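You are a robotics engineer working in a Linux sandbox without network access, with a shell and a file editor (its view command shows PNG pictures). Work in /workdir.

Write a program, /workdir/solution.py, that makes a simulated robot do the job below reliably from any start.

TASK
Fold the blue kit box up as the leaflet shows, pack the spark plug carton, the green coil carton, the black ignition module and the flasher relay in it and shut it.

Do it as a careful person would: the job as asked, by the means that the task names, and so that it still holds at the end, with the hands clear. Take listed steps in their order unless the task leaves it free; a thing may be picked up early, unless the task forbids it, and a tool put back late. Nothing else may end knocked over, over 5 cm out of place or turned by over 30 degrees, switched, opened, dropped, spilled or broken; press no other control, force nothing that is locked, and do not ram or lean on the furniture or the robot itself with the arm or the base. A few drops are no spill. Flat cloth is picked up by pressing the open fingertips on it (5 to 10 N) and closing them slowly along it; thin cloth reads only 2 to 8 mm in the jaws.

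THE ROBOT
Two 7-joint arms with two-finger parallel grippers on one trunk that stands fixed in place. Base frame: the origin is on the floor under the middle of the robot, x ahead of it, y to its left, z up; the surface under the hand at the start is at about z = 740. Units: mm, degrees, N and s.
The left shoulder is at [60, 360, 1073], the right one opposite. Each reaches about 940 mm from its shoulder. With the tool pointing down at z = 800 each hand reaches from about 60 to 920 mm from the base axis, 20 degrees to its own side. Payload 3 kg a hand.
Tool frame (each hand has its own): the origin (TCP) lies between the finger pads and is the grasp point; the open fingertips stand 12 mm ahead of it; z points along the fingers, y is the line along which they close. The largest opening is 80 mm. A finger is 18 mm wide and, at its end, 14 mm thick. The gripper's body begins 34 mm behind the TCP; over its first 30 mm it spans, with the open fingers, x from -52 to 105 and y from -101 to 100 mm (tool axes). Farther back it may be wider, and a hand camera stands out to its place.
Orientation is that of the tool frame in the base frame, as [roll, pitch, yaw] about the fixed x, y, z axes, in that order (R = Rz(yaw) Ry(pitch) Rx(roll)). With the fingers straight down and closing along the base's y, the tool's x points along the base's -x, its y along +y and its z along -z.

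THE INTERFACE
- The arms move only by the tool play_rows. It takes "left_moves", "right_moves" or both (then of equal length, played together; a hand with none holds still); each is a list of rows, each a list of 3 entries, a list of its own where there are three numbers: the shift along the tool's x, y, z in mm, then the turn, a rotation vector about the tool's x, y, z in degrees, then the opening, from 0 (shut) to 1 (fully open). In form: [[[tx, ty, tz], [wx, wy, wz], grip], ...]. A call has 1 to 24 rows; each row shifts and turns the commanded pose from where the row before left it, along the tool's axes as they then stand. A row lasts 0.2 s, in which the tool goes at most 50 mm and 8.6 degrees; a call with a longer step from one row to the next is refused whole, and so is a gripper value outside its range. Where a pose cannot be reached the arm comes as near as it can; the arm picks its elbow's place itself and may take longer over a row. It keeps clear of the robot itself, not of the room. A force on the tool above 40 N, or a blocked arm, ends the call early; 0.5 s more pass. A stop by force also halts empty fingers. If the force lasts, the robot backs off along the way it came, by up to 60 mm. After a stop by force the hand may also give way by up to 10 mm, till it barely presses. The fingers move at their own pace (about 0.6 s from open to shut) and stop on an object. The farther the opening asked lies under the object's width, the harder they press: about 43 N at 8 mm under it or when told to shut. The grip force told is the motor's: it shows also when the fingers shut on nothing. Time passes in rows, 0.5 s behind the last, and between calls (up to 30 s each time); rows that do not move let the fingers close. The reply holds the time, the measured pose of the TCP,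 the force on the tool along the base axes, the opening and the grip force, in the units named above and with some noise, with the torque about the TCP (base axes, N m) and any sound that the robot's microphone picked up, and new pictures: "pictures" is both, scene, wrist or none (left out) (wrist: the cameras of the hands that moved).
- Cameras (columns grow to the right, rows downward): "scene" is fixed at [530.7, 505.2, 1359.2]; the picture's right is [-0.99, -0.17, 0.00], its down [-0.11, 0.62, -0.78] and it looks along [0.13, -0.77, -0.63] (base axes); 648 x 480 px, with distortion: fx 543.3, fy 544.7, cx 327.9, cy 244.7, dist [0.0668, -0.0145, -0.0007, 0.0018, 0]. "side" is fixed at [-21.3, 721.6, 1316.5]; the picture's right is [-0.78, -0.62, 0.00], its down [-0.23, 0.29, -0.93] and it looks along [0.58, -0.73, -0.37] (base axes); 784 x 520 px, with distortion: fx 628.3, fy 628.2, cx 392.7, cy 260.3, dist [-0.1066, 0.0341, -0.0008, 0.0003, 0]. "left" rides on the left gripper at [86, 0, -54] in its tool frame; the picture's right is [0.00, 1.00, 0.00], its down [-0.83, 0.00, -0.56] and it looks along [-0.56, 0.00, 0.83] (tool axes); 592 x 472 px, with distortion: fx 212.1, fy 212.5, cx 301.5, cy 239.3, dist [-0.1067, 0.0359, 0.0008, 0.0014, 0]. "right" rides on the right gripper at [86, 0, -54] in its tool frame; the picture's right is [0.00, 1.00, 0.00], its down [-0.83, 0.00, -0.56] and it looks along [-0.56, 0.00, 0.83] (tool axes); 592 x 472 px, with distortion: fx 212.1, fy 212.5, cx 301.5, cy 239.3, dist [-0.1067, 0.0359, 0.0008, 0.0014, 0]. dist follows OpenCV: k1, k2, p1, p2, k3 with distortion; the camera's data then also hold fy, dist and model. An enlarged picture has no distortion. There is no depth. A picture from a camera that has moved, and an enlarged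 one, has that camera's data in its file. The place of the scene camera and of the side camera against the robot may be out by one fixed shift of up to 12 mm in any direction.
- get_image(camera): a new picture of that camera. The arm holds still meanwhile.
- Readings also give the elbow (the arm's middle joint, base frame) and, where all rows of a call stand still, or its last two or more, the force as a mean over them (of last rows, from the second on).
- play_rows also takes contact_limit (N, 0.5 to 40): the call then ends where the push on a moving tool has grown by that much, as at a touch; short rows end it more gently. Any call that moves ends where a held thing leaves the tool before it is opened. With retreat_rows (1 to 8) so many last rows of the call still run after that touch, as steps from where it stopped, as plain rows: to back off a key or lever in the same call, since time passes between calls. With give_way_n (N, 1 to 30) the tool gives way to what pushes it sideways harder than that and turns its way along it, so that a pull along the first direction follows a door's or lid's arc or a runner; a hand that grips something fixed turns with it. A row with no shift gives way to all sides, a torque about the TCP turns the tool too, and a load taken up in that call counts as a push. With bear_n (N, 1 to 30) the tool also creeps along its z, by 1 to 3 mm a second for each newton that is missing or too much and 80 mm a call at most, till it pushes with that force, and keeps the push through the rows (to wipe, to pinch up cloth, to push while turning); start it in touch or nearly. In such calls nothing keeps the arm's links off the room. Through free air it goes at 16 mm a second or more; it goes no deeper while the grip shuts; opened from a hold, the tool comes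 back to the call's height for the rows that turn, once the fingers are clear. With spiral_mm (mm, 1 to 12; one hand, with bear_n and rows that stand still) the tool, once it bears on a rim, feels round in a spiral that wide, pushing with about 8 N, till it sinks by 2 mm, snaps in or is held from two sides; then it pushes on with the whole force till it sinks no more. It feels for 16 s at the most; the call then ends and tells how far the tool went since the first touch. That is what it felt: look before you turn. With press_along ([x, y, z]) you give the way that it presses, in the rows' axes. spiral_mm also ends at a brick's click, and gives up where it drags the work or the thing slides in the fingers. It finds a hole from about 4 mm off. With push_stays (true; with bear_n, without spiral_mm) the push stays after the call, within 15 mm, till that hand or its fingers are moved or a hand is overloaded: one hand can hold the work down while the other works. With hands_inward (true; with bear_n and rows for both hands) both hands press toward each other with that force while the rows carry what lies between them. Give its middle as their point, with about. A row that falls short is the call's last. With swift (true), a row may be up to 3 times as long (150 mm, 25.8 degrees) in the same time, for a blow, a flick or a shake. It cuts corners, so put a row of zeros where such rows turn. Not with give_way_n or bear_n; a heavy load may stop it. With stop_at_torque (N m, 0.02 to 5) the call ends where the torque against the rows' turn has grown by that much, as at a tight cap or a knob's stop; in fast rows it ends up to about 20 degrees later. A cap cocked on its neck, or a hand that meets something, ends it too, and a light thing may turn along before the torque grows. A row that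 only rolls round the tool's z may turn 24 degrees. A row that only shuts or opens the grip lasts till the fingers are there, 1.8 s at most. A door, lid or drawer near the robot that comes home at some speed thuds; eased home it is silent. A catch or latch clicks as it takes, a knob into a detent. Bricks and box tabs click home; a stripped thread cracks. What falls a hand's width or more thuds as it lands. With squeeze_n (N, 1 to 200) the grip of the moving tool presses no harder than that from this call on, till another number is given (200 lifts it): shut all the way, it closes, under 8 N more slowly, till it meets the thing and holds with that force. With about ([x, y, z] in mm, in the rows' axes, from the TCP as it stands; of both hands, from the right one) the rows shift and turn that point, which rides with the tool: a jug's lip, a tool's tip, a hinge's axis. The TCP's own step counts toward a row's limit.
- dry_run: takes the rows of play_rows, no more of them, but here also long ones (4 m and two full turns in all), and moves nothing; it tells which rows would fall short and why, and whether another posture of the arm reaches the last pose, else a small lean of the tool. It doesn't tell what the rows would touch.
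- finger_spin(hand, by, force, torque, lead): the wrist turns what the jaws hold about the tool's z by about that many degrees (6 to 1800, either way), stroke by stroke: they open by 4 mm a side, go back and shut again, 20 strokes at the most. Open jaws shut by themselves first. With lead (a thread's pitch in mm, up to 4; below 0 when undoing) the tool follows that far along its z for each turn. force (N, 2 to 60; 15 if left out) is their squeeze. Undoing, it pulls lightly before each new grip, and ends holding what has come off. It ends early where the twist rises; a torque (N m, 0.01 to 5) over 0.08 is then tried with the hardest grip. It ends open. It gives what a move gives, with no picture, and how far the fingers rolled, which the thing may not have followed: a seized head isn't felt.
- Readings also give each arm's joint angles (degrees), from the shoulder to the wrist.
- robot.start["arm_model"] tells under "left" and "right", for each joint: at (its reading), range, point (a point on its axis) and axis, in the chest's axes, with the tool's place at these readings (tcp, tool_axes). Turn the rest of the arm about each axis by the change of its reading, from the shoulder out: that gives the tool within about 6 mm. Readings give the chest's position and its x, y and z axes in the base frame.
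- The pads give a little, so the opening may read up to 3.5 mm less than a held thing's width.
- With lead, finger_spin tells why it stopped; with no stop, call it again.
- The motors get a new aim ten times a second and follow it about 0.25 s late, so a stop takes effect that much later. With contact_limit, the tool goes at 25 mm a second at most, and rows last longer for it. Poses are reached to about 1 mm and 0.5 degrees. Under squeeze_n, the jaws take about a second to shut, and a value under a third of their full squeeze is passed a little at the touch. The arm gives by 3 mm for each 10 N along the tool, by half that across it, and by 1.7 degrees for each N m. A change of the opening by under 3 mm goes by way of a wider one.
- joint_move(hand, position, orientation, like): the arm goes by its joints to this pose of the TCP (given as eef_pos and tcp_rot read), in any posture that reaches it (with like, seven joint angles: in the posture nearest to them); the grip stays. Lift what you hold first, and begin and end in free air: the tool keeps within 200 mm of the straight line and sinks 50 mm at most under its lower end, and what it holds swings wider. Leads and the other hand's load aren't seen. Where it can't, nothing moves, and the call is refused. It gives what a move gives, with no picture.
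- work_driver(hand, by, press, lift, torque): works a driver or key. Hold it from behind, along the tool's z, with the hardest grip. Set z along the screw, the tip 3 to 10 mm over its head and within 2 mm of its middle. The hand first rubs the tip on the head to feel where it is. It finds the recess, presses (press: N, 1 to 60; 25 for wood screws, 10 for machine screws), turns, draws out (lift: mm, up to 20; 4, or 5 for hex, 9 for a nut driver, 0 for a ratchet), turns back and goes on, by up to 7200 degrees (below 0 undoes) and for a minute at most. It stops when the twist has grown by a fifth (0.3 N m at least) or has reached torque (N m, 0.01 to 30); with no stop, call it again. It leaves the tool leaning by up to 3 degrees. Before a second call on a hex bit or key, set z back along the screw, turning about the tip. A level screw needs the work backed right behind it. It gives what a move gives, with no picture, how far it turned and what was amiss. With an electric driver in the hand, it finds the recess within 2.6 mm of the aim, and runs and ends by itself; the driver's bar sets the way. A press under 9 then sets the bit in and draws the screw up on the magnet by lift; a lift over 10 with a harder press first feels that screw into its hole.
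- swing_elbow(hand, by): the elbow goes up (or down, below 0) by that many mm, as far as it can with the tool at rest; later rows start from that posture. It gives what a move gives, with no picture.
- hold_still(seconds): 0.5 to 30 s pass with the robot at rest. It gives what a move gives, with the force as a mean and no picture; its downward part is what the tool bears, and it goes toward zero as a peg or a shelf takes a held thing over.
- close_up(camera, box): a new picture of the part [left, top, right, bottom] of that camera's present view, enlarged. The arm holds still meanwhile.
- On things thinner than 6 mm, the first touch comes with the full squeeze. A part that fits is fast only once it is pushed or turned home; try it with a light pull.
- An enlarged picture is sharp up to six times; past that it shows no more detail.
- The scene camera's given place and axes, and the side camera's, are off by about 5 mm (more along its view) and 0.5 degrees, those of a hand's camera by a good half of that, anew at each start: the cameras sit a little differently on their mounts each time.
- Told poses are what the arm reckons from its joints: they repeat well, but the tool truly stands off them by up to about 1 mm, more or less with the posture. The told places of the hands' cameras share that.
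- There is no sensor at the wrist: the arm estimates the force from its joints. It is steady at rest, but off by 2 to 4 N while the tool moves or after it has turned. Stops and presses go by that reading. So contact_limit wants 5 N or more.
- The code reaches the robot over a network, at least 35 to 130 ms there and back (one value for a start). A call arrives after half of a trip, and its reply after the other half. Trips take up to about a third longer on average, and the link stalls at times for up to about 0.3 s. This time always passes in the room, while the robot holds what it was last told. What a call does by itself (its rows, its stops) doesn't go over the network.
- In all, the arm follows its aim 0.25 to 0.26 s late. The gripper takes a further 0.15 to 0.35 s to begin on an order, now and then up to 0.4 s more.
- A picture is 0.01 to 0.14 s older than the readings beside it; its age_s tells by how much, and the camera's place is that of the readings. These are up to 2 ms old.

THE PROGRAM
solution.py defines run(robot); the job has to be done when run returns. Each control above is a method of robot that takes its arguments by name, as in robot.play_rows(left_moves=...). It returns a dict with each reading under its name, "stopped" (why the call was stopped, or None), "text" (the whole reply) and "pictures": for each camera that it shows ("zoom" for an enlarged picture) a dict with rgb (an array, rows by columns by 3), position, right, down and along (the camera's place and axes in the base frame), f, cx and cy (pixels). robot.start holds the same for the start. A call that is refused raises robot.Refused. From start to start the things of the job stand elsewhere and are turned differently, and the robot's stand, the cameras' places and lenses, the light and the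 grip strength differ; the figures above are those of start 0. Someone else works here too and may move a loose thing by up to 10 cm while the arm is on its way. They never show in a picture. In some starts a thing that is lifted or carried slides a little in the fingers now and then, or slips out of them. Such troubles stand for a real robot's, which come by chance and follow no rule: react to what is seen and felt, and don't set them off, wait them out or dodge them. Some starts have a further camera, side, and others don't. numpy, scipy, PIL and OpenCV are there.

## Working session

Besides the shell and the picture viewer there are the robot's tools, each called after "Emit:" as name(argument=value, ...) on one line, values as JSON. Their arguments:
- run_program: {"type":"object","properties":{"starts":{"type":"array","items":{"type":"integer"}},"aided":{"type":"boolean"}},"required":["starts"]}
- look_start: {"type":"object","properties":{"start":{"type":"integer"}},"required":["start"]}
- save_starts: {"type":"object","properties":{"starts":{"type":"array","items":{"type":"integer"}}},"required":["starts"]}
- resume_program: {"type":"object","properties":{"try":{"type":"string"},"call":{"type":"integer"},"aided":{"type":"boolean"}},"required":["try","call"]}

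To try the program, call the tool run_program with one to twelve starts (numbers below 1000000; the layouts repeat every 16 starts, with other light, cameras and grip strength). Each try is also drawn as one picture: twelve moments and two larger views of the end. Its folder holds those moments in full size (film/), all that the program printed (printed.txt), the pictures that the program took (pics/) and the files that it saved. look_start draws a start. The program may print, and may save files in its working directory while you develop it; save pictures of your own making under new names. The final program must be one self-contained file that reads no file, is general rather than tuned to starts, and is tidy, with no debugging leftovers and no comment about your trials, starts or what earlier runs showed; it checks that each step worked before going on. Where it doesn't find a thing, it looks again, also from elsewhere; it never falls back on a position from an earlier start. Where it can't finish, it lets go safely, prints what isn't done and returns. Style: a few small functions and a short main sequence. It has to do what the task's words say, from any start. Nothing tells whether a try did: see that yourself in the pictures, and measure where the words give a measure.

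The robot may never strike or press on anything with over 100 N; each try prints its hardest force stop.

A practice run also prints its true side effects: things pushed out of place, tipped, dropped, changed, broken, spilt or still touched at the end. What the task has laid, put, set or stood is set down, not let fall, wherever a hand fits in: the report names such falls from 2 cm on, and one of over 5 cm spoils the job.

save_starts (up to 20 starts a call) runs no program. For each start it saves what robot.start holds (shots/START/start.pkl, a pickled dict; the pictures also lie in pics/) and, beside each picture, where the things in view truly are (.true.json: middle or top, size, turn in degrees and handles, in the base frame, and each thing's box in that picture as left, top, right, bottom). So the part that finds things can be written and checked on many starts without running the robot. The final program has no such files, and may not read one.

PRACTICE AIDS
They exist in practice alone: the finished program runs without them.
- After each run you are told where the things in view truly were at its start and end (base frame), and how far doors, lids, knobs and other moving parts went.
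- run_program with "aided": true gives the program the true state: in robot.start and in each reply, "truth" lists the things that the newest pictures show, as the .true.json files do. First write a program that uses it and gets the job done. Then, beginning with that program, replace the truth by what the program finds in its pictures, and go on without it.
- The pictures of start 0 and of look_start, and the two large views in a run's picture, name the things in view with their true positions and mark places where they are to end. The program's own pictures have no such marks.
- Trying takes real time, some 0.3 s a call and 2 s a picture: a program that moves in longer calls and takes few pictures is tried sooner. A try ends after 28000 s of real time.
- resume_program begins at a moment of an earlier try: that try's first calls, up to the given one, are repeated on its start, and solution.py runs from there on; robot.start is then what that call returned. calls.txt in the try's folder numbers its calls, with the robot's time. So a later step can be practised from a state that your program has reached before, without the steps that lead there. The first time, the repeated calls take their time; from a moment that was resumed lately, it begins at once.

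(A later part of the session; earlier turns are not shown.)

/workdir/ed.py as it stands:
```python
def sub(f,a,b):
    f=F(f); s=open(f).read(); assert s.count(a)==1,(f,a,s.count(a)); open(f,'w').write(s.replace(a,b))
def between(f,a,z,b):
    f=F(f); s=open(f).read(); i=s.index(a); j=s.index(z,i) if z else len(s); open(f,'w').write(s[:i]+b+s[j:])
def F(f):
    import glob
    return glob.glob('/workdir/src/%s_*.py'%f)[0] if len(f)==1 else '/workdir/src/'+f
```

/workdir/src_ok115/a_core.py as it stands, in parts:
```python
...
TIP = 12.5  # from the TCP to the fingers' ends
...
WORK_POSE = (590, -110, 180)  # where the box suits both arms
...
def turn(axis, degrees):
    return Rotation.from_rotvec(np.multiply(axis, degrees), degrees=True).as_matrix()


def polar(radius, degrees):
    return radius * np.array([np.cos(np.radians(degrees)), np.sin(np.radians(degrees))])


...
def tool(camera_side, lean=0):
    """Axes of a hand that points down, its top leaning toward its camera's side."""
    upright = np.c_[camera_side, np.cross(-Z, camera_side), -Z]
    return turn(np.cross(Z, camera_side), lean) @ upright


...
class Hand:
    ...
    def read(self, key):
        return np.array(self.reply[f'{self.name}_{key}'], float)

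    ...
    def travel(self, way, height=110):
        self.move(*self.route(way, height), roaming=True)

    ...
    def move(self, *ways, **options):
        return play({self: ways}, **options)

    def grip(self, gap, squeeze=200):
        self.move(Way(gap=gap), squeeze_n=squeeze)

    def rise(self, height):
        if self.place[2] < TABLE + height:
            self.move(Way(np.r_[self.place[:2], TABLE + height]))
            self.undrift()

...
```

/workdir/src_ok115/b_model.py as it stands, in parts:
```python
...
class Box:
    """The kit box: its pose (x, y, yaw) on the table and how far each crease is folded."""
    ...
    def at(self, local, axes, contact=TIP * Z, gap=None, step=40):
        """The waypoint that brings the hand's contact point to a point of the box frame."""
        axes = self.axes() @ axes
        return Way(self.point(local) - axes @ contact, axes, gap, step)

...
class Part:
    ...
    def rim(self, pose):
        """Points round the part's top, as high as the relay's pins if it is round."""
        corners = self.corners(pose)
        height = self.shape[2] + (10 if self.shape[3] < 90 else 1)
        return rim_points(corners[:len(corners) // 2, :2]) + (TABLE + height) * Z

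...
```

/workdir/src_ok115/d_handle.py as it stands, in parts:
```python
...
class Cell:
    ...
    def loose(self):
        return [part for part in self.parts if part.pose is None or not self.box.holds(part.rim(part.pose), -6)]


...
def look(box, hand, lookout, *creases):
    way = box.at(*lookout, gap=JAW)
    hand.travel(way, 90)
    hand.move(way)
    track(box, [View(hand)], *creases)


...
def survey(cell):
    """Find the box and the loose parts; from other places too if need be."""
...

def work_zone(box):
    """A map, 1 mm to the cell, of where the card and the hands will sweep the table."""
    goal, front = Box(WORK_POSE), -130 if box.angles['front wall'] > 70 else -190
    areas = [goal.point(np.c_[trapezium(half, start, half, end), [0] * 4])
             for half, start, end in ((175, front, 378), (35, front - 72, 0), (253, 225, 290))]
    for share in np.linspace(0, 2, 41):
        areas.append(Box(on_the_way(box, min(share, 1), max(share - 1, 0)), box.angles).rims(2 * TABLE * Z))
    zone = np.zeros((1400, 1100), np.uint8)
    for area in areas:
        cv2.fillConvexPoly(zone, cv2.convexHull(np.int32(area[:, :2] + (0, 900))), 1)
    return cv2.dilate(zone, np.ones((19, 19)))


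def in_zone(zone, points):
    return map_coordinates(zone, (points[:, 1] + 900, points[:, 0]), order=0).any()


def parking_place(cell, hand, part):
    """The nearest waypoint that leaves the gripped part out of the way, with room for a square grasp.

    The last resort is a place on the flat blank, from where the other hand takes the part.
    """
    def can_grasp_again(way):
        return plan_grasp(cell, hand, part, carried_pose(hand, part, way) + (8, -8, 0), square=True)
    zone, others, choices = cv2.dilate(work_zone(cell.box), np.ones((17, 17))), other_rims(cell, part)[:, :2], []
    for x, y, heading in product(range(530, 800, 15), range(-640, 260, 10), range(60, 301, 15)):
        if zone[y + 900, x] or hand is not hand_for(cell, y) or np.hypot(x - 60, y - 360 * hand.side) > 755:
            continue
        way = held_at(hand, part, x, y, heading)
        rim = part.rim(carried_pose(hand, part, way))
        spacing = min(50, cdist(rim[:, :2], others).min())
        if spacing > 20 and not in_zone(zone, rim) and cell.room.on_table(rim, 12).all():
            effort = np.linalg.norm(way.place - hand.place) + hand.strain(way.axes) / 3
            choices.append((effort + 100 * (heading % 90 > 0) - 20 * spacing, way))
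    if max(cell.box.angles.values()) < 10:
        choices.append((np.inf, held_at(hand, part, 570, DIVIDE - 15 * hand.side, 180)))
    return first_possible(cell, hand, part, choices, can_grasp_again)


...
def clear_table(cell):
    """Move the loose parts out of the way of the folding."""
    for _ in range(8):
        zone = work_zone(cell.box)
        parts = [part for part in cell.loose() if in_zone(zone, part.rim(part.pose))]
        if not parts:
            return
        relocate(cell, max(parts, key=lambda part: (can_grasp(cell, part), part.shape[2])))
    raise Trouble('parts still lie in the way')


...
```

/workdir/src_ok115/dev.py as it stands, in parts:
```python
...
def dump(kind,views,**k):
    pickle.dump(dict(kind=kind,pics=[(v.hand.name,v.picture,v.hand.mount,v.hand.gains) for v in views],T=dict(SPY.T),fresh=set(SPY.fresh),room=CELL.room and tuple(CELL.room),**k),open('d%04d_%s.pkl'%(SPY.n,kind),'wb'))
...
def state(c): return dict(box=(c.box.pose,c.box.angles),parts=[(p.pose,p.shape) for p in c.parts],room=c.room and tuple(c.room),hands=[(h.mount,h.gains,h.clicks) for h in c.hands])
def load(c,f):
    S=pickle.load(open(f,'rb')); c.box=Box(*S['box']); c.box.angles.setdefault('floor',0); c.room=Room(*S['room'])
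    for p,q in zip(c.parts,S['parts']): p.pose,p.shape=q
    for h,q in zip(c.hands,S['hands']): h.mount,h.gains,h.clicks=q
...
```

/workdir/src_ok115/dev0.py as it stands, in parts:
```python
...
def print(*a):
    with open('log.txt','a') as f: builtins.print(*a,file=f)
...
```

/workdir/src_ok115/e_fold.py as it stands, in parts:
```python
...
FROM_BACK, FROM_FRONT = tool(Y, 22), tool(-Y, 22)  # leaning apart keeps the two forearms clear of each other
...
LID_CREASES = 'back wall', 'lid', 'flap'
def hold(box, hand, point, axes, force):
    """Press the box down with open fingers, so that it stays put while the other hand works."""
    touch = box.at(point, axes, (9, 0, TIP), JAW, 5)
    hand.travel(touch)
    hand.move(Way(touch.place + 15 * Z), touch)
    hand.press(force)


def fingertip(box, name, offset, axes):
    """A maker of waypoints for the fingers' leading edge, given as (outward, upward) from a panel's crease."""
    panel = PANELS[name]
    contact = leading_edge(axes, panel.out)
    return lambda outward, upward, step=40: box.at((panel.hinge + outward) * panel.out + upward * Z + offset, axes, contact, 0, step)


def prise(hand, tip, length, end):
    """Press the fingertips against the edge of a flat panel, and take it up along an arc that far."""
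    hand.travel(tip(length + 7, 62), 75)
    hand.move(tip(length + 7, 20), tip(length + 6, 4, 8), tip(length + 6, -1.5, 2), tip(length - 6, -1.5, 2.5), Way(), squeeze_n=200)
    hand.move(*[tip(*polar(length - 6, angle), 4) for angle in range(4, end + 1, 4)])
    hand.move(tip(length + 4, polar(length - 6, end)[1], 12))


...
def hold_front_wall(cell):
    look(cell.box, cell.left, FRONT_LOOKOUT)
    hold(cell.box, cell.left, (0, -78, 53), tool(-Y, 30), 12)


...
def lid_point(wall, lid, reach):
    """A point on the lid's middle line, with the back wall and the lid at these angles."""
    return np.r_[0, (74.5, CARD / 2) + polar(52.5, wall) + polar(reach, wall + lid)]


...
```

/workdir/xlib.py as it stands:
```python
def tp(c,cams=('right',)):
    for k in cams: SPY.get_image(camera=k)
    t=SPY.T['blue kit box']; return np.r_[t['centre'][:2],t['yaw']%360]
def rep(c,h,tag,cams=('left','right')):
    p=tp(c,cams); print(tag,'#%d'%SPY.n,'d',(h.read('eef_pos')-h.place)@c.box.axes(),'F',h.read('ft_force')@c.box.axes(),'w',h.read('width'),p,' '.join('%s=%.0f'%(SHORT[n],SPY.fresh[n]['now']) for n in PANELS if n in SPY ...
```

View /workdir/runs/115_start205/film.png

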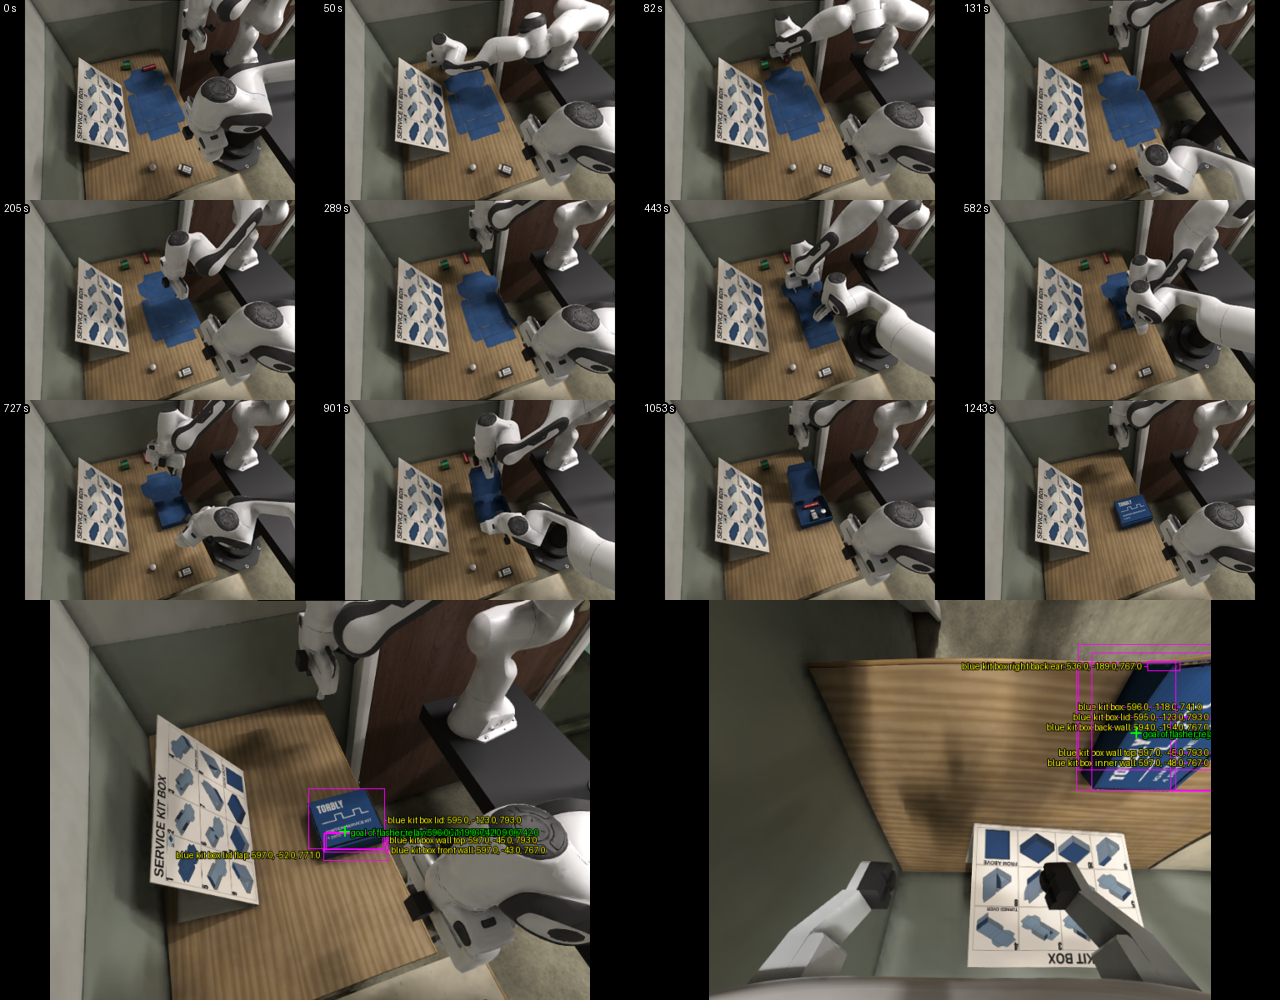

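```bash
cd /workdir && wc -l runs/114_start153/calls.txt; sed -n 418p runs/114_start153/calls.txt; cat > x3.py <<'E'
def ang(c,tag,cams=('right','scene')):
    p=tp(c,cams); print(tag,'#%d'%SPY.n,p,[SPY.fresh.get(n,{}).get('now') for n in LID_CREASES],'top z',SPY.fresh.get('wall top',{}).get('centre',[0]*3)[2])
def exp(c):
    load(c,'/workdir/runs/114_start153/state6.pkl'); box,hand=c.box,c.right
    survey(c)
    hold(box,c.left,(0,139,0),FROM_FRONT,25)
    look(box,hand,((0,260,110),FROM_BACK),'flap')
    prise(hand,fingertip(box,'flap',32*X,tool(X,20)),45,52)
    box.angles['flap']=20
    look(box,hand,((0,260,110),FROM_BACK),'flap')
    hold_front_wall(c)
    ang(c,'held'); pickle.dump(state(c),open('stateA.pkl','wb'))
    def tip(wall,flap,d=9,step=6):
        return box.at(lid_point(wall,0,142)+np.r_[0,polar(45,wall+flap)-polar(d,max(68,wall+flap))],FROM_BACK,(-9,0,TIP),0,step)
    w=box.at((0,322,9),FROM_BACK,(-9,0,TIP),0,10)
    hand.travel(w,75); hand.move(w)
    for wall,flap in ((0,24),(0,34),(3,40),(8,42),(14,44),(20,45),(26,45),(32,45),(38,45),(45,45),(60,45),(75,45),(88,45),(94,45)):
        hand.move(tip(wall,flap)); ang(c,(wall,flap))
    hand.move(*[tip(w,42,step=15) for w in range(85,4,-10)],w); ang(c,'back')
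    hand.rise(200)
    a=SPY.T['back wall']['now']
    ways=[box.at(lid_point(q,0,110)+Z,FROM_BACK,(9,0,TIP),0,10) for q in np.linspace(a+10,0,6)]
    hand.travel(ways[0],200); hand.move(*ways); ang(c,'flat'); hand.move(*ways[::-1]); ang(c,'released')
    SPY.hold_still(seconds=10); ang(c,'later')
E
./mx x3.py
```

```text
535 runs/114_start153/calls.txt
418 683.0 s get_image
```

Emit:
resume_program(try="114_start153", call=418, aided=true)

```text
start 153: the program ran to its end; ended at 812 s after 109 calls; force stops 0; side effects: kit box front is still touched; kit box roll is still touched; picture: runs/116_start153/film.png
truly, at the start (base frame, mm): blue kit box middle [667.0, -218.0, 741.0], turned -6.0 degrees; spark plug carton middle [727.0, -511.0, 752.0], turned -112.0 degrees; blue kit box inside top [667.0, -217.0, 742.0], turned -6.0 degrees; green coil carton middle [570.0, -546.0, 762.0], turned -95.0 degrees; black ignition module middle [673.0, 182.0, 751.0], turned -128.0 degrees; flasher relay middle [547.0, 131.0, 760.0], turned -85.0 degrees; blue kit box left lid wing middle [584.0, -8.0, 741.0], turned to 0.0 degrees (shut 90.0, open 0.0); blue kit box left front ear middle [546.0, -308.0, 741.0], turned to -0.0 degrees (shut 90.0, open 0.0); blue kit box left back ear middle [566.0, -108.0, 741.0], turned to 0.0 degrees (shut 90.0, open 0.0); blue kit box inner wall middle [652.0, -375.0, 741.0], turned to -0.0 degrees (shut 90.0, open 0.0); blue kit box wall top middle [654.0, -347.0, 741.0], turned to -0.0 degrees (shut 90.0, open 0.0); blue kit box lid flap middle [695.0, 71.0, 741.0], turned to 0.0 degrees (shut 90.0, open 0.0); blue kit box lid middle [686.0, -22.0, 741.0], turned to 0.0 degrees (shut 90.0, open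 0.0); blue kit box front wall middle [657.0, -319.0, 741.0], turned to -0.0 degrees (shut 90.0, open 0.0); blue kit box back wall middle [677.0, -118.0, 741.0], turned to -0.0 degrees (shut 90.0, open 0.0); blue kit box left side middle [555.0, -207.0, 741.0], turned to -0.0 degrees (shut 90.0, open 0.0)
truly, at the end (base frame, mm): blue kit box middle [597.0, -119.0, 741.0], turned 180.0 degrees; spark plug carton middle [697.0, -594.0, 752.0], turned -113.0 degrees; green coil carton middle [568.0, -528.0, 762.0], turned 149.0 degrees; black ignition module middle [673.0, 182.0, 751.0], turned -128.0 degrees; flasher relay middle [545.0, 190.0, 760.0], turned -47.0 degrees; blue kit box wall top middle [598.0, -47.0, 793.0], turned to 90.1 degrees (shut 90.0, open 0.0); blue kit box front wall middle [598.0, -45.0, 767.0], turned to 90.3 degrees (shut 90.0, open 0.0); blue kit box inner wall middle [598.0, -50.0, 767.0], turned to 89.1 degrees (shut 90.0, open 0.0); blue kit box lid middle [596.0, -317.0, 741.0], turned to 0.0 degrees (shut 90.0, open 0.0); blue kit box lid flap middle [596.0, -408.0, 748.0], turned to 19.5 degrees (shut 90.0, open 0.0); blue kit box right front ear middle [541.0, -46.0, 767.0], turned to 89.9 degrees (shut 90.0, open 0.0); blue kit box left front ear middle [655.0, -47.0, 767.0], turned to 89.9 degrees (shut 90.0, open 0.0); blue kit box right lid wing middle [493.0, -320.0, 741.0], turned to 0.4 degrees (shut 90.0, open 0.0); blue kit box left lid wing middle [699.0, -321.0, 741.0], turned to 0.3 degrees (shut 90.0, open 0.0); blue kit box right side middle [511.0, -119.0, 767.0], turned to 89.3 degrees (shut 90.0, open 0.0); blue kit box left side middle [684.0, -120.0, 767.0], turned to 89.3 degrees (shut 90.0, open 0.0)
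truly, parts that move: blue kit box left lid wing turns from 90 (shut) to 0 (open) degrees: 0 at the start, 0 to 0.4 on the way, 0.3 at the end; blue kit box left front ear turns from 90 (shut) to 0 (open) degrees: -0 at the start, -0 to 90.6 on the way, 89.9 at the end; blue kit box left back ear turns from 90 (shut) to 0 (open) degrees: 0 at the start, -22.3 to 153.2 on the way, 91.3 at the end; blue kit box inner wall turns from 90 (shut) to 0 (open) degrees: -0 at the start, -0 to 106 on the way, 89.1 at the end; blue kit box wall top turns from 90 (shut) to 0 (open) degrees: -0 at the start, -0.3 to 102.7 on the way, 90.1 at the end; blue kit box lid flap turns from 90 (shut) to 0 (open) degrees: 0 at the start, 0 to 47.6 on the way, 19.5 at the end; blue kit box lid turns from 90 (shut) to 0 (open) degrees: 0 at the start, -0.1 to 0.2 on the way, 0 at the end; blue kit box front wall turns from 90 (shut) to 0 (open) degrees: -0 at the start, -0 to 90.5 on the way, 90.3 at the end
```

```bash
cd /workdir && ./lf 116_start153 '' 50
```

```text
 #13 t=698 box lr [597.4 -117.4 179.4] err [2.4 0.6 -0.6] NBE=87/90 FBE=93/91
 #28 t=720 box r [597.3 -119.6 179.5] err [1.3 -0.6 -0.5] NBE=87/90 FBE=93/91
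 #39 t=739 box r [597.6 -119.4 179.5] err [1.6 -0.4 -0.5] flap=19/20 NBE=87/90 FBE=93/91
 #45 t=747 box l [595.1 -119.9 179.3] err [-0.9 -1.9 -0.7] flap=19/20 NBE=87 FBE=93
held #50 [596. -118. 180.] [None, -0.0, 19.5] top z 793.0
 #52 t=756 None [] r [593.1 -457. 766.4] F[-2.6 2.3 21.8] w0.0
 #53 t=758 None [] r [594.1 -444.2 767.4] F[2.5 -0.2 17.7] w0.0
(0, 24) #55 [597. -118. 180.] [None, 0.0, 19.5] top z 793.0
(0, 34) #58 [597. -118. 180.] [None, 0.0, 19.5] top z 793.0
(3, 40) #61 [597. -118. 180.] [None, 0.0, 19.5] top z 793.0
(8, 42) #64 [597. -118. 180.] [None, -0.0, 19.5] top z 793.0
(14, 44) #67 [597. -119. 180.] [None, -0.0, 19.5] top z 793.0
(20, 45) #70 [597. -119. 180.] [None, 0.0, 19.5] top z 793.0
(26, 45) #73 [597. -119. 180.] [None, 0.0, 19.5] top z 793.0
(32, 45) #76 [597. -119. 180.] [None, -0.0, 19.5] top z 793.0
(38, 45) #79 [597. -119. 180.] [None, None, 19.5] top z 793.0
(45, 45) #82 [597. -119. 180.] [None, -0.0, None] top z 793.0
(60, 45) #85 [597. -119. 180.] [-0.0, None, None] top z 793.0
(75, 45) #88 [597. -119. 180.] [-0.1, None, None] top z 793.0
(88, 45) #91 [597. -119. 180.] [-0.1, None, None] top z 793.0
(94, 45) #94 [597. -119. 180.] [-0.1, None, None] top z 793.0
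back #98 [597. -119. 180.] [None, 0.1, 19.5] top z 793.0
flat #103 [597. -119. 180.] [None, 0.0, 19.5] top z 793.0
released #106 [597. -119. 180.] [None, 0.0, 19.5] top z 793.0
later #109 [597. -119. 180.] [None, 0.0, 19.5] top z 793.0
```

```bash
cd /workdir && cat >> xlib.py <<'E'
def ang(c,tag,cams=('right','scene')):
    p=tp(c,cams); print(tag,'#%d'%SPY.n,p,[SPY.fresh.get(n,{}).get('now') for n in LID_CREASES],'top z',SPY.fresh.get('wall top',{}).get('centre',[0]*3)[2])
E
cat > x3.py <<'E'
def exp(c):
    load(c,'/workdir/runs/116_start153/stateA.pkl'); box,hand=c.box,c.right
    ft=fingertip(box,'back wall',32*X,tool(X,20))
    def tip(wall,flap,d=9,step=6):
        return ft(*polar(194.5,wall)+polar(45,wall+flap)-polar(d,max(90,wall+flap)),step)
    w=ft(246,6)
    hand.travel(w,75); hand.move(w._replace(step=15))
    for wall,flap in ((0,22),(0,34),(3,40),(8,42),(14,44),(20,45),(26,45),(32,45),(38,45),(45,45),(60,45),(75,45),(88,45),(94,45)):
        hand.move(tip(wall,flap)); ang(c,(wall,flap),('right','left','scene'))
    hand.move(*[tip(w,42,step=15) for w in range(85,10,-10)],ft(250,60)); ang(c,'back')
    hand.rise(200); ang(c,'up',('right','left'))
    a=SPY.T['back wall']['now']
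    ways=[box.at(lid_point(q,0,110)+Z,tool(Y),gap=0,step=10) for q in np.linspace(a+10,0,6)]
    hand.travel(ways[0],200); hand.move(*ways); ang(c,'flat'); hand.move(*ways[::-1]); ang(c,'released')
    SPY.hold_still(seconds=10); ang(c,'later',('right','left'))
E
./mx x3.py
```

```text
(no output)
```

Emit:
resume_program(try="116_start153", call=468, aided=true)

```text
start 153: the program ran to its end; ended at 820 s after 81 calls; force stops 0; side effects: kit box front is still touched; kit box roll is still touched; picture: runs/117_start153/film.png
truly, at the start (base frame, mm): blue kit box middle [667.0, -218.0, 741.0], turned -6.0 degrees; spark plug carton middle [727.0, -511.0, 752.0], turned -112.0 degrees; blue kit box inside top [667.0, -217.0, 742.0], turned -6.0 degrees; green coil carton middle [570.0, -546.0, 762.0], turned -95.0 degrees; black ignition module middle [673.0, 182.0, 751.0], turned -128.0 degrees; flasher relay middle [547.0, 131.0, 760.0], turned -85.0 degrees; blue kit box left lid wing middle [584.0, -8.0, 741.0], turned to 0.0 degrees (shut 90.0, open 0.0); blue kit box left front ear middle [546.0, -308.0, 741.0], turned to -0.0 degrees (shut 90.0, open 0.0); blue kit box left back ear middle [566.0, -108.0, 741.0], turned to 0.0 degrees (shut 90.0, open 0.0); blue kit box inner wall middle [652.0, -375.0, 741.0], turned to -0.0 degrees (shut 90.0, open 0.0); blue kit box wall top middle [654.0, -347.0, 741.0], turned to -0.0 degrees (shut 90.0, open 0.0); blue kit box lid flap middle [695.0, 71.0, 741.0], turned to 0.0 degrees (shut 90.0, open 0.0); blue kit box lid middle [686.0, -22.0, 741.0], turned to 0.0 degrees (shut 90.0, open 0.0); blue kit box front wall middle [657.0, -319.0, 741.0], turned to -0.0 degrees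 (shut 90.0, open 0.0); blue kit box back wall middle [677.0, -118.0, 741.0], turned to -0.0 degrees (shut 90.0, open 0.0); blue kit box left side middle [555.0, -207.0, 741.0], turned to -0.0 degrees (shut 90.0, open 0.0)
truly, at the end (base frame, mm): blue kit box middle [597.0, -119.0, 741.0], turned 180.0 degrees; spark plug carton middle [697.0, -594.0, 752.0], turned -113.0 degrees; blue kit box inside top [597.0, -120.0, 742.0], turned 180.0 degrees; green coil carton middle [570.0, -546.0, 762.0], turned -95.0 degrees; black ignition module middle [673.0, 182.0, 751.0], turned -128.0 degrees; flasher relay middle [545.0, 190.0, 760.0], turned -47.0 degrees; blue kit box wall top middle [598.0, -47.0, 793.0], turned to 90.1 degrees (shut 90.0, open 0.0); blue kit box front wall middle [598.0, -45.0, 767.0], turned to 90.0 degrees (shut 90.0, open 0.0); blue kit box lid middle [596.0, -316.0, 750.0], turned to 5.2 degrees (shut 90.0, open 0.0); blue kit box lid flap middle [595.0, -407.0, 767.0], turned to 19.8 degrees (shut 90.0, open 0.0); blue kit box right lid wing middle [493.0, -319.0, 750.0], turned to 0.4 degrees (shut 90.0, open 0.0); blue kit box left lid wing middle [699.0, -321.0, 750.0], turned to 0.3 degrees (shut 90.0, open 0.0); blue kit box right side middle [511.0, -119.0, 767.0], turned to 89.3 degrees (shut 90.0, open 0.0); blue kit box left side middle [684.0, -120.0, 767.0], turned to 89.3 degrees (shut 90.0, open 0.0); blue kit box back wall middle [597.0, -220.0, 741.0], turned to 1.0 degrees (shut 90.0, open 0.0); blue kit box left back ear middle [655.0, -191.0, 767.0], turned to 91.3 degrees (shut 90.0, open 0.0)
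truly, parts that move: blue kit box left lid wing turns from 90 (shut) to 0 (open) degrees: 0 at the start, 0 to 0.4 on the way, 0.3 at the end; blue kit box left front ear turns from 90 (shut) to 0 (open) degrees: -0 at the start, -0 to 90.8 on the way, 89.9 at the end; blue kit box left back ear turns from 90 (shut) to 0 (open) degrees: 0 at the start, 0 to 91.4 on the way, 91.3 at the end; blue kit box inner wall turns from 90 (shut) to 0 (open) degrees: -0 at the start, -0 to 89.2 on the way, 89.1 at the end; blue kit box wall top turns from 90 (shut) to 0 (open) degrees: -0 at the start, -0 to 90.1 on the way, 90.1 at the end; blue kit box lid flap turns from 90 (shut) to 0 (open) degrees: 0 at the start, 0 to 47.6 on the way, 19.8 at the end; blue kit box lid turns from 90 (shut) to 0 (open) degrees: 0 at the start, 0 to 32.7 on the way, 5.2 at the end; blue kit box front wall turns from 90 (shut) to 0 (open) degrees: -0 at the start, -0 to 90.5 on the way, 90 at the end
```

```bash
cd /workdir && ./lf 117_start153 '' 50
```

```text
(0, 22) #8 [597. -118. 180.] [-0.0, -0.0, 19.5] top z 793.0
(0, 34) #12 [597. -118. 180.] [-0.0, 0.1, 26.7] top z 793.0
(3, 40) #16 [597. -118. 180.] [0.4, 2.9, 35.3] top z 793.0
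(8, 42) #20 [597. -118. 180.] [3.2, 5.6, 37.8] top z 793.0
(14, 44) #24 [597. -118. 180.] [None, 8.9, 39.0] top z 793.0
(20, 45) #28 [597. -118. 180.] [None, 12.9, 40.5] top z 793.0
(26, 45) #32 [597. -118. 180.] [None, 15.3, 39.5] top z 793.0
(32, 45) #36 [597. -118. 180.] [None, 23.1, 35.2] top z 793.0
(38, 45) #40 [597. -118. 180.] [None, 28.4, 32.2] top z 793.0
(45, 45) #44 [597. -118. 180.] [None, 32.7, 28.4] top z 793.0
(60, 45) #48 [597. -119. 180.] [2.4, 7.8, 19.8] top z 793.0
(75, 45) #52 [597. -119. 180.] [2.4, 7.8, None] top z 793.0
(88, 45) #56 [597. -119. 180.] [2.4, 7.8, None] top z 793.0
(94, 45) #60 [597. -119. 180.] [2.4, 7.8, None] top z 793.0
back #64 [597. -119. 180.] [2.4, 7.8, 19.8] top z 793.0
up #67 [597. -119. 180.] [2.4, None, 19.8] top z 793.0
flat #75 [597. -119. 180.] [-0.0, 0.2, 19.8] top z 793.0
released #78 [597. -119. 180.] [1.0, 5.2, 19.8] top z 793.0
later #81 [597. -119. 180.] [1.0, 5.2, 19.8] top z 793.0
```

```bash
cd /workdir; cat > x3.py <<'E'
def exp(c):
    load(c,'/workdir/runs/116_start153/stateA.pkl'); box,hand=c.box,c.right; C=('right','left','scene')
    def pinch(wall, flap, gap=0, reach=40, step=10):
        point = lid_point(wall, 0, 143) + np.r_[45, polar(reach, wall + flap)]
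        return box.at(point, turn(X, max(wall + flap, 76 - wall) - 90) @ tool(X), 0*Z, gap, step)
    f=box.angles['flap']
    w=pinch(0,f+6,26,47); hand.travel(w,75); hand.move(w); ang(c,'down')
    hand.move(pinch(0,f+28,18,step=3),pinch(4,f+32,18,step=5),pinch(12,f+32,18,step=5)); ang(c,'scooped',C)
    hand.grip(0,squeeze=20); ang(c,'pinched',C); print(hand.read('ft_force'),hand.read('width'))
    for wall in (20,28,36,50,70,90):
        hand.move(pinch(wall,max(64-wall,25))); ang(c,wall,C); print(hand.read('ft_force'))
    hand.move(*[pinch(w,max(64-w,25)) for w in (80,70,60,50,40,30)]); hand.grip(30); hand.move(pinch(30,34,30,75)); ang(c,'let go',C)
    hand.rise(220); ang(c,'up',C); pickle.dump(state(c),open('stateB.pkl','wb'))
    ways=[box.at(lid_point(q,0,110)+Z,tool(Y),gap=0,step=10) for q in np.linspace(42,0,6)]
    hand.travel(ways[0],220); hand.move(*ways); ang(c,'flat'); hand.move(*ways[::-1]); ang(c,'released',C)
    SPY.hold_still(seconds=10); ang(c,'later',C)
E
./mx x3.py
```

```text
(no output)
```

Emit:
resume_program(try="116_start153", call=468, aided=true)

```text
start 153: the program ran to its end; ended at 817 s after 65 calls; force stops 0; side effects: kit box front is still touched; kit box roll is still touched; picture: runs/118_start153/film.png
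truly, at the start (base frame, mm): blue kit box middle [667.0, -218.0, 741.0], turned -6.0 degrees; spark plug carton middle [727.0, -511.0, 752.0], turned -112.0 degrees; blue kit box inside top [667.0, -217.0, 742.0], turned -6.0 degrees; green coil carton middle [570.0, -546.0, 762.0], turned -95.0 degrees; black ignition module middle [673.0, 182.0, 751.0], turned -128.0 degrees; flasher relay middle [547.0, 131.0, 760.0], turned -85.0 degrees; blue kit box left lid wing middle [584.0, -8.0, 741.0], turned to 0.0 degrees (shut 90.0, open 0.0); blue kit box left front ear middle [546.0, -308.0, 741.0], turned to -0.0 degrees (shut 90.0, open 0.0); blue kit box left back ear middle [566.0, -108.0, 741.0], turned to 0.0 degrees (shut 90.0, open 0.0); blue kit box inner wall middle [652.0, -375.0, 741.0], turned to -0.0 degrees (shut 90.0, open 0.0); blue kit box wall top middle [654.0, -347.0, 741.0], turned to -0.0 degrees (shut 90.0, open 0.0); blue kit box lid flap middle [695.0, 71.0, 741.0], turned to 0.0 degrees (shut 90.0, open 0.0); blue kit box lid middle [686.0, -22.0, 741.0], turned to 0.0 degrees (shut 90.0, open 0.0); blue kit box front wall middle [657.0, -319.0, 741.0], turned to -0.0 degrees (shut 90.0, open 0.0); blue kit box back wall middle [677.0, -118.0, 741.0], turned to -0.0 degrees (shut 90.0, open 0.0); blue kit box left side middle [555.0, -207.0, 741.0], turned to -0.0 degrees (shut 90.0, open 0.0)
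truly, at the end (base frame, mm): blue kit box middle [597.0, -119.0, 741.0], turned 180.0 degrees; spark plug carton middle [697.0, -594.0, 752.0], turned -113.0 degrees; green coil carton middle [571.0, -543.0, 762.0], turned -94.0 degrees; black ignition module middle [673.0, 182.0, 751.0], turned -128.0 degrees; flasher relay middle [545.0, 190.0, 760.0], turned -47.0 degrees; blue kit box wall top middle [598.0, -47.0, 793.0], turned to 90.1 degrees (shut 90.0, open 0.0); blue kit box front wall middle [598.0, -45.0, 767.0], turned to 90.4 degrees (shut 90.0, open 0.0); blue kit box inner wall middle [598.0, -50.0, 767.0], turned to 89.1 degrees (shut 90.0, open 0.0); blue kit box right side middle [511.0, -119.0, 767.0], turned to 89.3 degrees (shut 90.0, open 0.0); blue kit box lid middle [596.0, -317.0, 741.0], turned to -0.0 degrees (shut 90.0, open 0.0); blue kit box left side middle [684.0, -120.0, 767.0], turned to 89.3 degrees (shut 90.0, open 0.0); blue kit box lid flap middle [595.0, -408.0, 748.0], turned to 19.2 degrees (shut 90.0, open 0.0); blue kit box back wall middle [597.0, -220.0, 741.0], turned to -0.0 degrees (shut 90.0, open 0.0); blue kit box right lid wing middle [493.0, -320.0, 741.0], turned to 0.4 degrees (shut 90.0, open 0.0); blue kit box left lid wing middle [699.0, -321.0, 741.0], turned to 0.3 degrees (shut 90.0, open 0.0); blue kit box left back ear middle [655.0, -191.0, 767.0], turned to 91.3 degrees (shut 90.0, open 0.0)
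truly, parts that move: blue kit box left lid wing turns from 90 (shut) to 0 (open) degrees: 0 at the start, 0 to 0.4 on the way, 0.3 at the end; blue kit box left front ear turns from 90 (shut) to 0 (open) degrees: -0 at the start, -0 to 90 on the way, 89.6 at the end; blue kit box left back ear turns from 90 (shut) to 0 (open) degrees: 0 at the start, 0 to 91.3 on the way, 91.3 at the end; blue kit box inner wall turns from 90 (shut) to 0 (open) degrees: -0 at the start, -0 to 89.2 on the way, 89.1 at the end; blue kit box wall top turns from 90 (shut) to 0 (open) degrees: -0 at the start, -0 to 90.1 on the way, 90.1 at the end; blue kit box lid flap turns from 90 (shut) to 0 (open) degrees: 0 at the start, 0 to 19.5 on the way, 19.2 at the end; blue kit box lid turns from 90 (shut) to 0 (open) degrees: 0 at the start, 0 to 0 on the way, -0 at the end; blue kit box front wall turns from 90 (shut) to 0 (open) degrees: -0 at the start, -0 to 90.5 on the way, 90.4 at the end
```

```bash
cd /workdir && d=$(ls runs | tail -1); echo $d; ./lf $d '' 50; sort -k2 -n runs/$d/arms.txt | head -3 | cut -c1-170
```

```text
118_start153
 #4 t=759 None [] r [547.5 -432.7 767.7] F[0.8 5.2 17.3] w25.9
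down #6 [597. -118. 180.] [None, -0.0, 19.5] top z 793.0
scooped #10 [597. -118. 180.] [None, 0.0, 19.2] top z 793.0
pinched #14 [597. -118. 180.] [None, 0.0, 19.2] top z 793.0
[3.4 1.9 0.4] 0.0
20 #18 [597. -118. 180.] [None, 0.0, 19.2] top z 793.0
[2.6 3.2 -0.5]
28 #22 [597. -119. 180.] [None, 0.0, 19.2] top z 793.0
[2.3 1.3 -2. ]
36 #26 [597. -119. 180.] [None, 0.0, 19.2] top z 793.0
[3.7 1.3 0.7]
50 #30 [597. -119. 180.] [-0.0, 0.0, None] top z 793.0
[3.9 2.9 -0.8]
70 #34 [597. -119. 180.] [-0.0, 0.0, None] top z 793.0
[3. 3.1 0.8]
90 #38 [597. -119. 180.] [-0.0, -0.0, None] top z 793.0
[4.1 3.3 1.3]
let go #45 [597. -119. 180.] [-0.0, None, 19.2] top z 793.0
up #49 [597. -119. 180.] [-0.0, None, 19.2] top z 793.0
flat #57 [597. -119. 180.] [-0.0, 0.0, 19.2] top z 793.0
released #61 [597. -119. 180.] [-0.0, -0.0, 19.2] top z 793.0
later #65 [597. -119. 180.] [-0.0, -0.0, 19.2] top z 793.0
35 30 knob/hand door 303 p [596 -43 806] [ 363  373 1194] [-14  58  49 108 -33  20 -46] [ 548 -176  974] [  87 -108 1281] [102  47 -84 121  26  64   4]
31 114 knob/hand door 230 p [596 -43 807] [ 363  375 1194] [-14  58  49 108 -33  20 -46] [ 548 -257  965] [ 111 -182 1342] [100  31 -89 132  34  53 -10]
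54 134 knob/plate door 192 p [597 -43 806] [ 363  373 1192] [-14  58  49 108 -33  20 -46] [ 591 -356  762] [ 281 -220 1267] [  43   41  -39  124   52   31 -124]
```

```bash
cd /workdir && cat > e1.py <<'E'
from ed import *
between('d','def work_zone(','    for share in','''def work_zone(box, part):
    """A map, 1 mm to the cell, of where the card and the hands would meet the part."""
    goal, front = Box(WORK_POSE), -130 if box.angles['front wall'] > 70 else -190
    spans = [((-175, 175), (front, 378)), ((-35, 35), (front - 72, 0)), ((-253, 253), (225, 290))]
    if part.shape[2] > 40:  # too tall to stay under a hand's body
        spans += [((15, 80), (0, 440)), ((-60, 0), (front - 120, 0))]
    areas = [goal.point([*product(xs, ys, [0])]) for xs, ys in spans]
''')
sub('d','cv2.dilate(work_zone(cell.box), ','cv2.dilate(work_zone(cell.box, part), ')
sub('d','''        zone = work_zone(cell.box)
        parts = [part for part in cell.loose() if in_zone(zone, part.rim(part.pose))]''','''        parts = [part for part in cell.loose() if in_zone(work_zone(cell.box, part), part.rim(part.pose))]''')
E
python3 e1.py; grep -n work_zone mc.py
sed -i "s/^    f=box.angles\['flap'\]/    survey(c); clear_table(c); hold_front_wall(c); ang(c,'held'); pickle.dump(state(c),open('stateA.pkl','wb')); f=box.angles['flap']/" x3.py; ./mx x3.py
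```

```text
(no output)
```

Emit:
resume_program(try="116_start153", call=468, aided=true)

```text
start 153: the program ran to its end; ended at 882 s after 118 calls; force stops 0; side effects: kit box front is still touched; kit box roll is still touched; picture: runs/119_start153/film.png
truly, at the start (base frame, mm): blue kit box middle [667.0, -218.0, 741.0], turned -6.0 degrees; spark plug carton middle [727.0, -511.0, 752.0], turned -112.0 degrees; blue kit box inside top [667.0, -217.0, 742.0], turned -6.0 degrees; green coil carton middle [570.0, -546.0, 762.0], turned -95.0 degrees; black ignition module middle [673.0, 182.0, 751.0], turned -128.0 degrees; flasher relay middle [547.0, 131.0, 760.0], turned -85.0 degrees; blue kit box left lid wing middle [584.0, -8.0, 741.0], turned to 0.0 degrees (shut 90.0, open 0.0); blue kit box left front ear middle [546.0, -308.0, 741.0], turned to -0.0 degrees (shut 90.0, open 0.0); blue kit box left back ear middle [566.0, -108.0, 741.0], turned to 0.0 degrees (shut 90.0, open 0.0); blue kit box inner wall middle [652.0, -375.0, 741.0], turned to -0.0 degrees (shut 90.0, open 0.0); blue kit box wall top middle [654.0, -347.0, 741.0], turned to -0.0 degrees (shut 90.0, open 0.0); blue kit box lid flap middle [695.0, 71.0, 741.0], turned to 0.0 degrees (shut 90.0, open 0.0); blue kit box lid middle [686.0, -22.0, 741.0], turned to 0.0 degrees (shut 90.0, open 0.0); blue kit box front wall middle [657.0, -319.0, 741.0], turned to -0.0 degrees (shut 90.0, open 0.0); blue kit box back wall middle [677.0, -118.0, 741.0], turned to -0.0 degrees (shut 90.0, open 0.0); blue kit box left side middle [555.0, -207.0, 741.0], turned to -0.0 degrees (shut 90.0, open 0.0)
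truly, at the end (base frame, mm): blue kit box middle [597.0, -120.0, 741.0], turned 179.0 degrees; spark plug carton middle [697.0, -594.0, 752.0], turned -113.0 degrees; green coil carton middle [621.0, -530.0, 762.0], turned 1.0 degrees; black ignition module middle [673.0, 182.0, 751.0], turned -128.0 degrees; flasher relay middle [545.0, 190.0, 760.0], turned -47.0 degrees; blue kit box wall top middle [598.0, -48.0, 793.0], turned to 90.1 degrees (shut 90.0, open 0.0); blue kit box front wall middle [598.0, -46.0, 767.0], turned to 89.5 degrees (shut 90.0, open 0.0); blue kit box inner wall middle [598.0, -51.0, 767.0], turned to 89.1 degrees (shut 90.0, open 0.0); blue kit box lid middle [595.0, -318.0, 751.0], turned to 4.6 degrees (shut 90.0, open 0.0); blue kit box left side middle [683.0, -121.0, 767.0], turned to 89.3 degrees (shut 90.0, open 0.0); blue kit box right side middle [511.0, -120.0, 767.0], turned to 89.3 degrees (shut 90.0, open 0.0); blue kit box lid flap middle [594.0, -407.0, 770.0], turned to 24.1 degrees (shut 90.0, open 0.0); blue kit box right lid wing middle [492.0, -320.0, 751.0], turned to 0.4 degrees (shut 90.0, open 0.0); blue kit box left lid wing middle [698.0, -322.0, 751.0], turned to 0.3 degrees (shut 90.0, open 0.0); blue kit box back wall middle [596.0, -221.0, 742.0], turned to 1.9 degrees (shut 90.0, open 0.0); blue kit box left back ear middle [655.0, -193.0, 767.0], turned to 91.2 degrees (shut 90.0, open 0.0)
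truly, parts that move: blue kit box left lid wing turns from 90 (shut) to 0 (open) degrees: 0 at the start, 0 to 0.4 on the way, 0.3 at the end; blue kit box left front ear turns from 90 (shut) to 0 (open) degrees: -0 at the start, -0 to 89.8 on the way, 89.8 at the end; blue kit box left back ear turns from 90 (shut) to 0 (open) degrees: 0 at the start, 0 to 91.3 on the way, 91.2 at the end; blue kit box inner wall turns from 90 (shut) to 0 (open) degrees: -0 at the start, -0 to 89.2 on the way, 89.1 at the end; blue kit box wall top turns from 90 (shut) to 0 (open) degrees: -0 at the start, -0 to 90.1 on the way, 90.1 at the end; blue kit box lid flap turns from 90 (shut) to 0 (open) degrees: 0 at the start, 0 to 49.9 on the way, 24.1 at the end; blue kit box lid turns from 90 (shut) to 0 (open) degrees: 0 at the start, 0 to 34.4 on the way, 4.6 at the end; blue kit box front wall turns from 90 (shut) to 0 (open) degrees: -0 at the start, -0 to 90.5 on the way, 89.5 at the end
```

```bash
cd /workdir && d=$(ls runs | tail -1); echo $d; ./lf $d '' 50; sort -k2 -n runs/$d/arms.txt | head -3 | cut -c1-170
```

```text
119_start153
 #10 t=764 box lr [598.3 -119.1 179.5] err [2.3 -0.1 -0.5] flap=19/20 NBE=87/90 FBE=93/91
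 #24 pick coil carton right [571.6 -545.1 774. ] roll -95 lean 0 w 43.9
 #36 put coil carton [620. -530. 774.]
 #39 t=798 box lr [598.3 -119.3 179.4] err [2.3 -0.3 -0.6] flap=19/20 NBE=87/90 FBE=93/91
 #49 t=812 box l [595.2 -120.1 179.3] err [-0.8 -1.1 -0.7] flap=19/20 NBE=87/90 FBE=93/91
held #54 [596. -119. 180.] [-0.0, None, 19.5] top z 793.0
down #58 [596. -119. 180.] [None, 0.0, 18.0] top z 793.0
scooped #62 [596. -119. 180.] [None, 8.1, 37.0] top z 793.0
pinched #66 [596. -119. 180.] [None, 8.4, 49.9] top z 793.0
[1.3 0.1 -3.3] 1.4
20 #70 [596. -119. 180.] [None, 11.9, 41.5] top z 793.0
[-0.1 -1.4 -2.2]
28 #74 [597. -119. 180.] [None, 16.5, 33.2] top z 793.0
[1.8 0.4 -2.7]
36 #78 [597. -119. 180.] [None, 22.2, 23.9] top z 793.0
[3.1 -0.2 -3. ]
50 #82 [597. -119. 180.] [None, 28.4, 19.2] top z 793.0
[1.1 0.5 -2.2]
70 #86 [597. -120. 180.] [None, 33.4, 18.1] top z 793.0
[1.8 -0.6 -0.4]
90 #90 [597. -120. 180.] [None, 34.4, 17.3] top z 793.0
[-0.2 1.4 -2.1]
let go #97 [597. -120. 180.] [None, 13.5, 24.4] top z 793.0
up #101 [597. -120. 180.] [17.3, None, 24.4] top z 793.0
flat #110 [597. -120. 179.] [-0.0, 0.0, 24.2] top z 793.0
released #114 [597. -120. 179.] [1.9, 4.6, 24.1] top z 793.0
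later #118 [597. -120. 179.] [1.9, 4.6, 24.1] top z 793.0
87 32 knob/hand door 161 p [597 -43 806] [ 360  369 1198] [-13  57  48 108 -29  19 -48] [ 548 -177  973] [ 150 -250 1367] [ 78  14 -53 122 -12  60  33]
83 115 knob/hand door 75 p [597 -43 807] [ 361  369 1198] [-13  57  48 108 -29  19 -48] [ 547 -258  965] [ 142 -337 1388] [ 67   0 -54 134  -5  46  17]
108 134 knob/plate door 194 p [597 -43 806] [ 362  369 1198] [-13  57  47 108 -29  19 -48] [ 592 -357  754] [ 285 -218 1263] [  43   42  -38  124   53   31 -125]
```

```bash
cd /workdir; cat > x3.py <<'E'
def exp(c):
    load(c,'/workdir/runs/119_start153/stateA.pkl'); box,hand=c.box,c.right; C=('right','left','scene')
    def pinch(wall, flap, gap=0, reach=35, step=10):
        point = lid_point(wall, 0, 142) + np.r_[45, polar(reach, wall + flap)]
        return box.at(point, turn(X, max(wall + flap, 76 - wall) - 90) @ tool(X), 0*Z, gap, step)
    f=box.angles['flap']
    w=pinch(0,f+6,26,48); hand.travel(w,75); hand.move(w)
    hand.move(pinch(0,f+30,18,step=3),pinch(4,f+33,18,step=5),pinch(12,f+33,18,step=5)); ang(c,'scooped',C)
    hand.grip(0,squeeze=20); ang(c,'pinched',C); print(hand.read('ft_force'),hand.read('width'))
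    for wall in (20,28,36,50,70,90):
        hand.move(pinch(wall,max(62-wall,25),reach=np.interp(wall,(12,30),(35,40)))); ang(c,wall,C); print(hand.read('ft_force'))
    hand.move(*[pinch(w,max(62-w,25),reach=40) for w in (80,70,60,50,40,30)]); hand.grip(30); hand.move(pinch(30,34,30,75)); ang(c,'let go',C)
    hand.rise(220); ang(c,'up',C); pickle.dump(state(c),open('stateB.pkl','wb'))
    ways=[box.at(lid_point(q,0,110)+Z,tool(Y),gap=0,step=10) for q in np.linspace(42,0,6)]
    hand.travel(ways[0],220); hand.move(*ways); ang(c,'flat'); hand.move(*ways[::-1]); ang(c,'released',C)
    SPY.hold_still(seconds=10); ang(c,'later',C)
E
./mx x3.py; sed -n 522p runs/119_start153/calls.txt
```

```text
522 817.3 s get_image
```

Emit:
resume_program(try="119_start153", call=522, aided=true)

```text
start 153: the program ran to its end; ended at 882 s after 62 calls; force stops 0; side effects: kit box front is still touched; kit box roll is still touched; picture: runs/120_start153/film.png
truly, at the start (base frame, mm): blue kit box middle [667.0, -218.0, 741.0], turned -6.0 degrees; spark plug carton middle [727.0, -511.0, 752.0], turned -112.0 degrees; blue kit box inside top [667.0, -217.0, 742.0], turned -6.0 degrees; green coil carton middle [570.0, -546.0, 762.0], turned -95.0 degrees; black ignition module middle [673.0, 182.0, 751.0], turned -128.0 degrees; flasher relay middle [547.0, 131.0, 760.0], turned -85.0 degrees; blue kit box left lid wing middle [584.0, -8.0, 741.0], turned to 0.0 degrees (shut 90.0, open 0.0); blue kit box left front ear middle [546.0, -308.0, 741.0], turned to -0.0 degrees (shut 90.0, open 0.0); blue kit box left back ear middle [566.0, -108.0, 741.0], turned to 0.0 degrees (shut 90.0, open 0.0); blue kit box inner wall middle [652.0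, -375.0, 741.0], turned to -0.0 degrees (shut 90.0, open 0.0); blue kit box wall top middle [654.0, -347.0, 741.0], turned to -0.0 degrees (shut 90.0, open 0.0); blue kit box lid flap middle [695.0, 71.0, 741.0], turned to 0.0 degrees (shut 90.0, open 0.0); blue kit box lid middle [686.0, -22.0, 741.0], turned to 0.0 degrees (shut 90.0, open 0.0); blue kit box front wall middle [657.0, -319.0, 741.0], turned to -0.0 degrees (shut 90.0, open 0.0); blue kit box back wall middle [677.0, -118.0, 741.0], turned to -0.0 degrees (shut 90.0, open 0.0); blue kit box left side middle [555.0, -207.0, 741.0], turned to -0.0 degrees (shut 90.0, open 0.0)
truly, at the end (base frame, mm): blue kit box middle [597.0, -121.0, 741.0], turned 180.0 degrees; spark plug carton middle [697.0, -594.0, 752.0], turned -113.0 degrees; green coil carton middle [621.0, -530.0, 762.0], turned 1.0 degrees; black ignition module middle [673.0, 182.0, 751.0], turned -128.0 degrees; flasher relay middle [545.0, 190.0, 760.0], turned -47.0 degrees; blue kit box wall top middle [597.0, -48.0, 793.0], turned to 90.1 degrees (shut 90.0, open 0.0); blue kit box front wall middle [597.0, -46.0, 767.0], turned to 89.5 degrees (shut 90.0, open 0.0); blue kit box inner wall middle [597.0, -51.0, 767.0], turned to 89.1 degrees (shut 90.0, open 0.0); blue kit box lid middle [595.0, -319.0, 744.0], turned to -0.2 degrees (shut 90.0, open 0.0); blue kit box left side middle [683.0, -122.0, 767.0], turned to 89.3 degrees (shut 90.0, open 0.0); blue kit box right side middle [511.0, -120.0, 767.0], turned to 89.3 degrees (shut 90.0, open 0.0); blue kit box lid flap middle [595.0, -409.0, 756.0], turned to 24.6 degrees (shut 90.0, open 0.0); blue kit box back wall middle [596.0, -222.0, 742.0], turned to 1.7 degrees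 (shut 90.0, open 0.0); blue kit box right lid wing middle [493.0, -321.0, 745.0], turned to 0.4 degrees (shut 90.0, open 0.0); blue kit box left lid wing middle [698.0, -323.0, 745.0], turned to 0.3 degrees (shut 90.0, open 0.0); blue kit box left back ear middle [655.0, -193.0, 767.0], turned to 91.2 degrees (shut 90.0, open 0.0)
truly, parts that move: blue kit box left lid wing turns from 90 (shut) to 0 (open) degrees: 0 at the start, 0 to 0.4 on the way, 0.3 at the end; blue kit box left front ear turns from 90 (shut) to 0 (open) degrees: -0 at the start, -0 to 90 on the way, 90 at the end; blue kit box left back ear turns from 90 (shut) to 0 (open) degrees: 0 at the start, 0 to 91.3 on the way, 91.2 at the end; blue kit box inner wall turns from 90 (shut) to 0 (open) degrees: -0 at the start, -0 to 89.2 on the way, 89.1 at the end; blue kit box wall top turns from 90 (shut) to 0 (open) degrees: -0 at the start, -0 to 90.1 on the way, 90.1 at the end; blue kit box lid flap turns from 90 (shut) to 0 (open) degrees: 0 at the start, 0 to 50.9 on the way, 24.6 at the end; blue kit box lid turns from 90 (shut) to 0 (open) degrees: 0 at the start, -0.7 to 14.3 on the way, -0.2 at the end; blue kit box front wall turns from 90 (shut) to 0 (open) degrees: -0 at the start, -0 to 90.5 on the way, 89.5 at the end
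```

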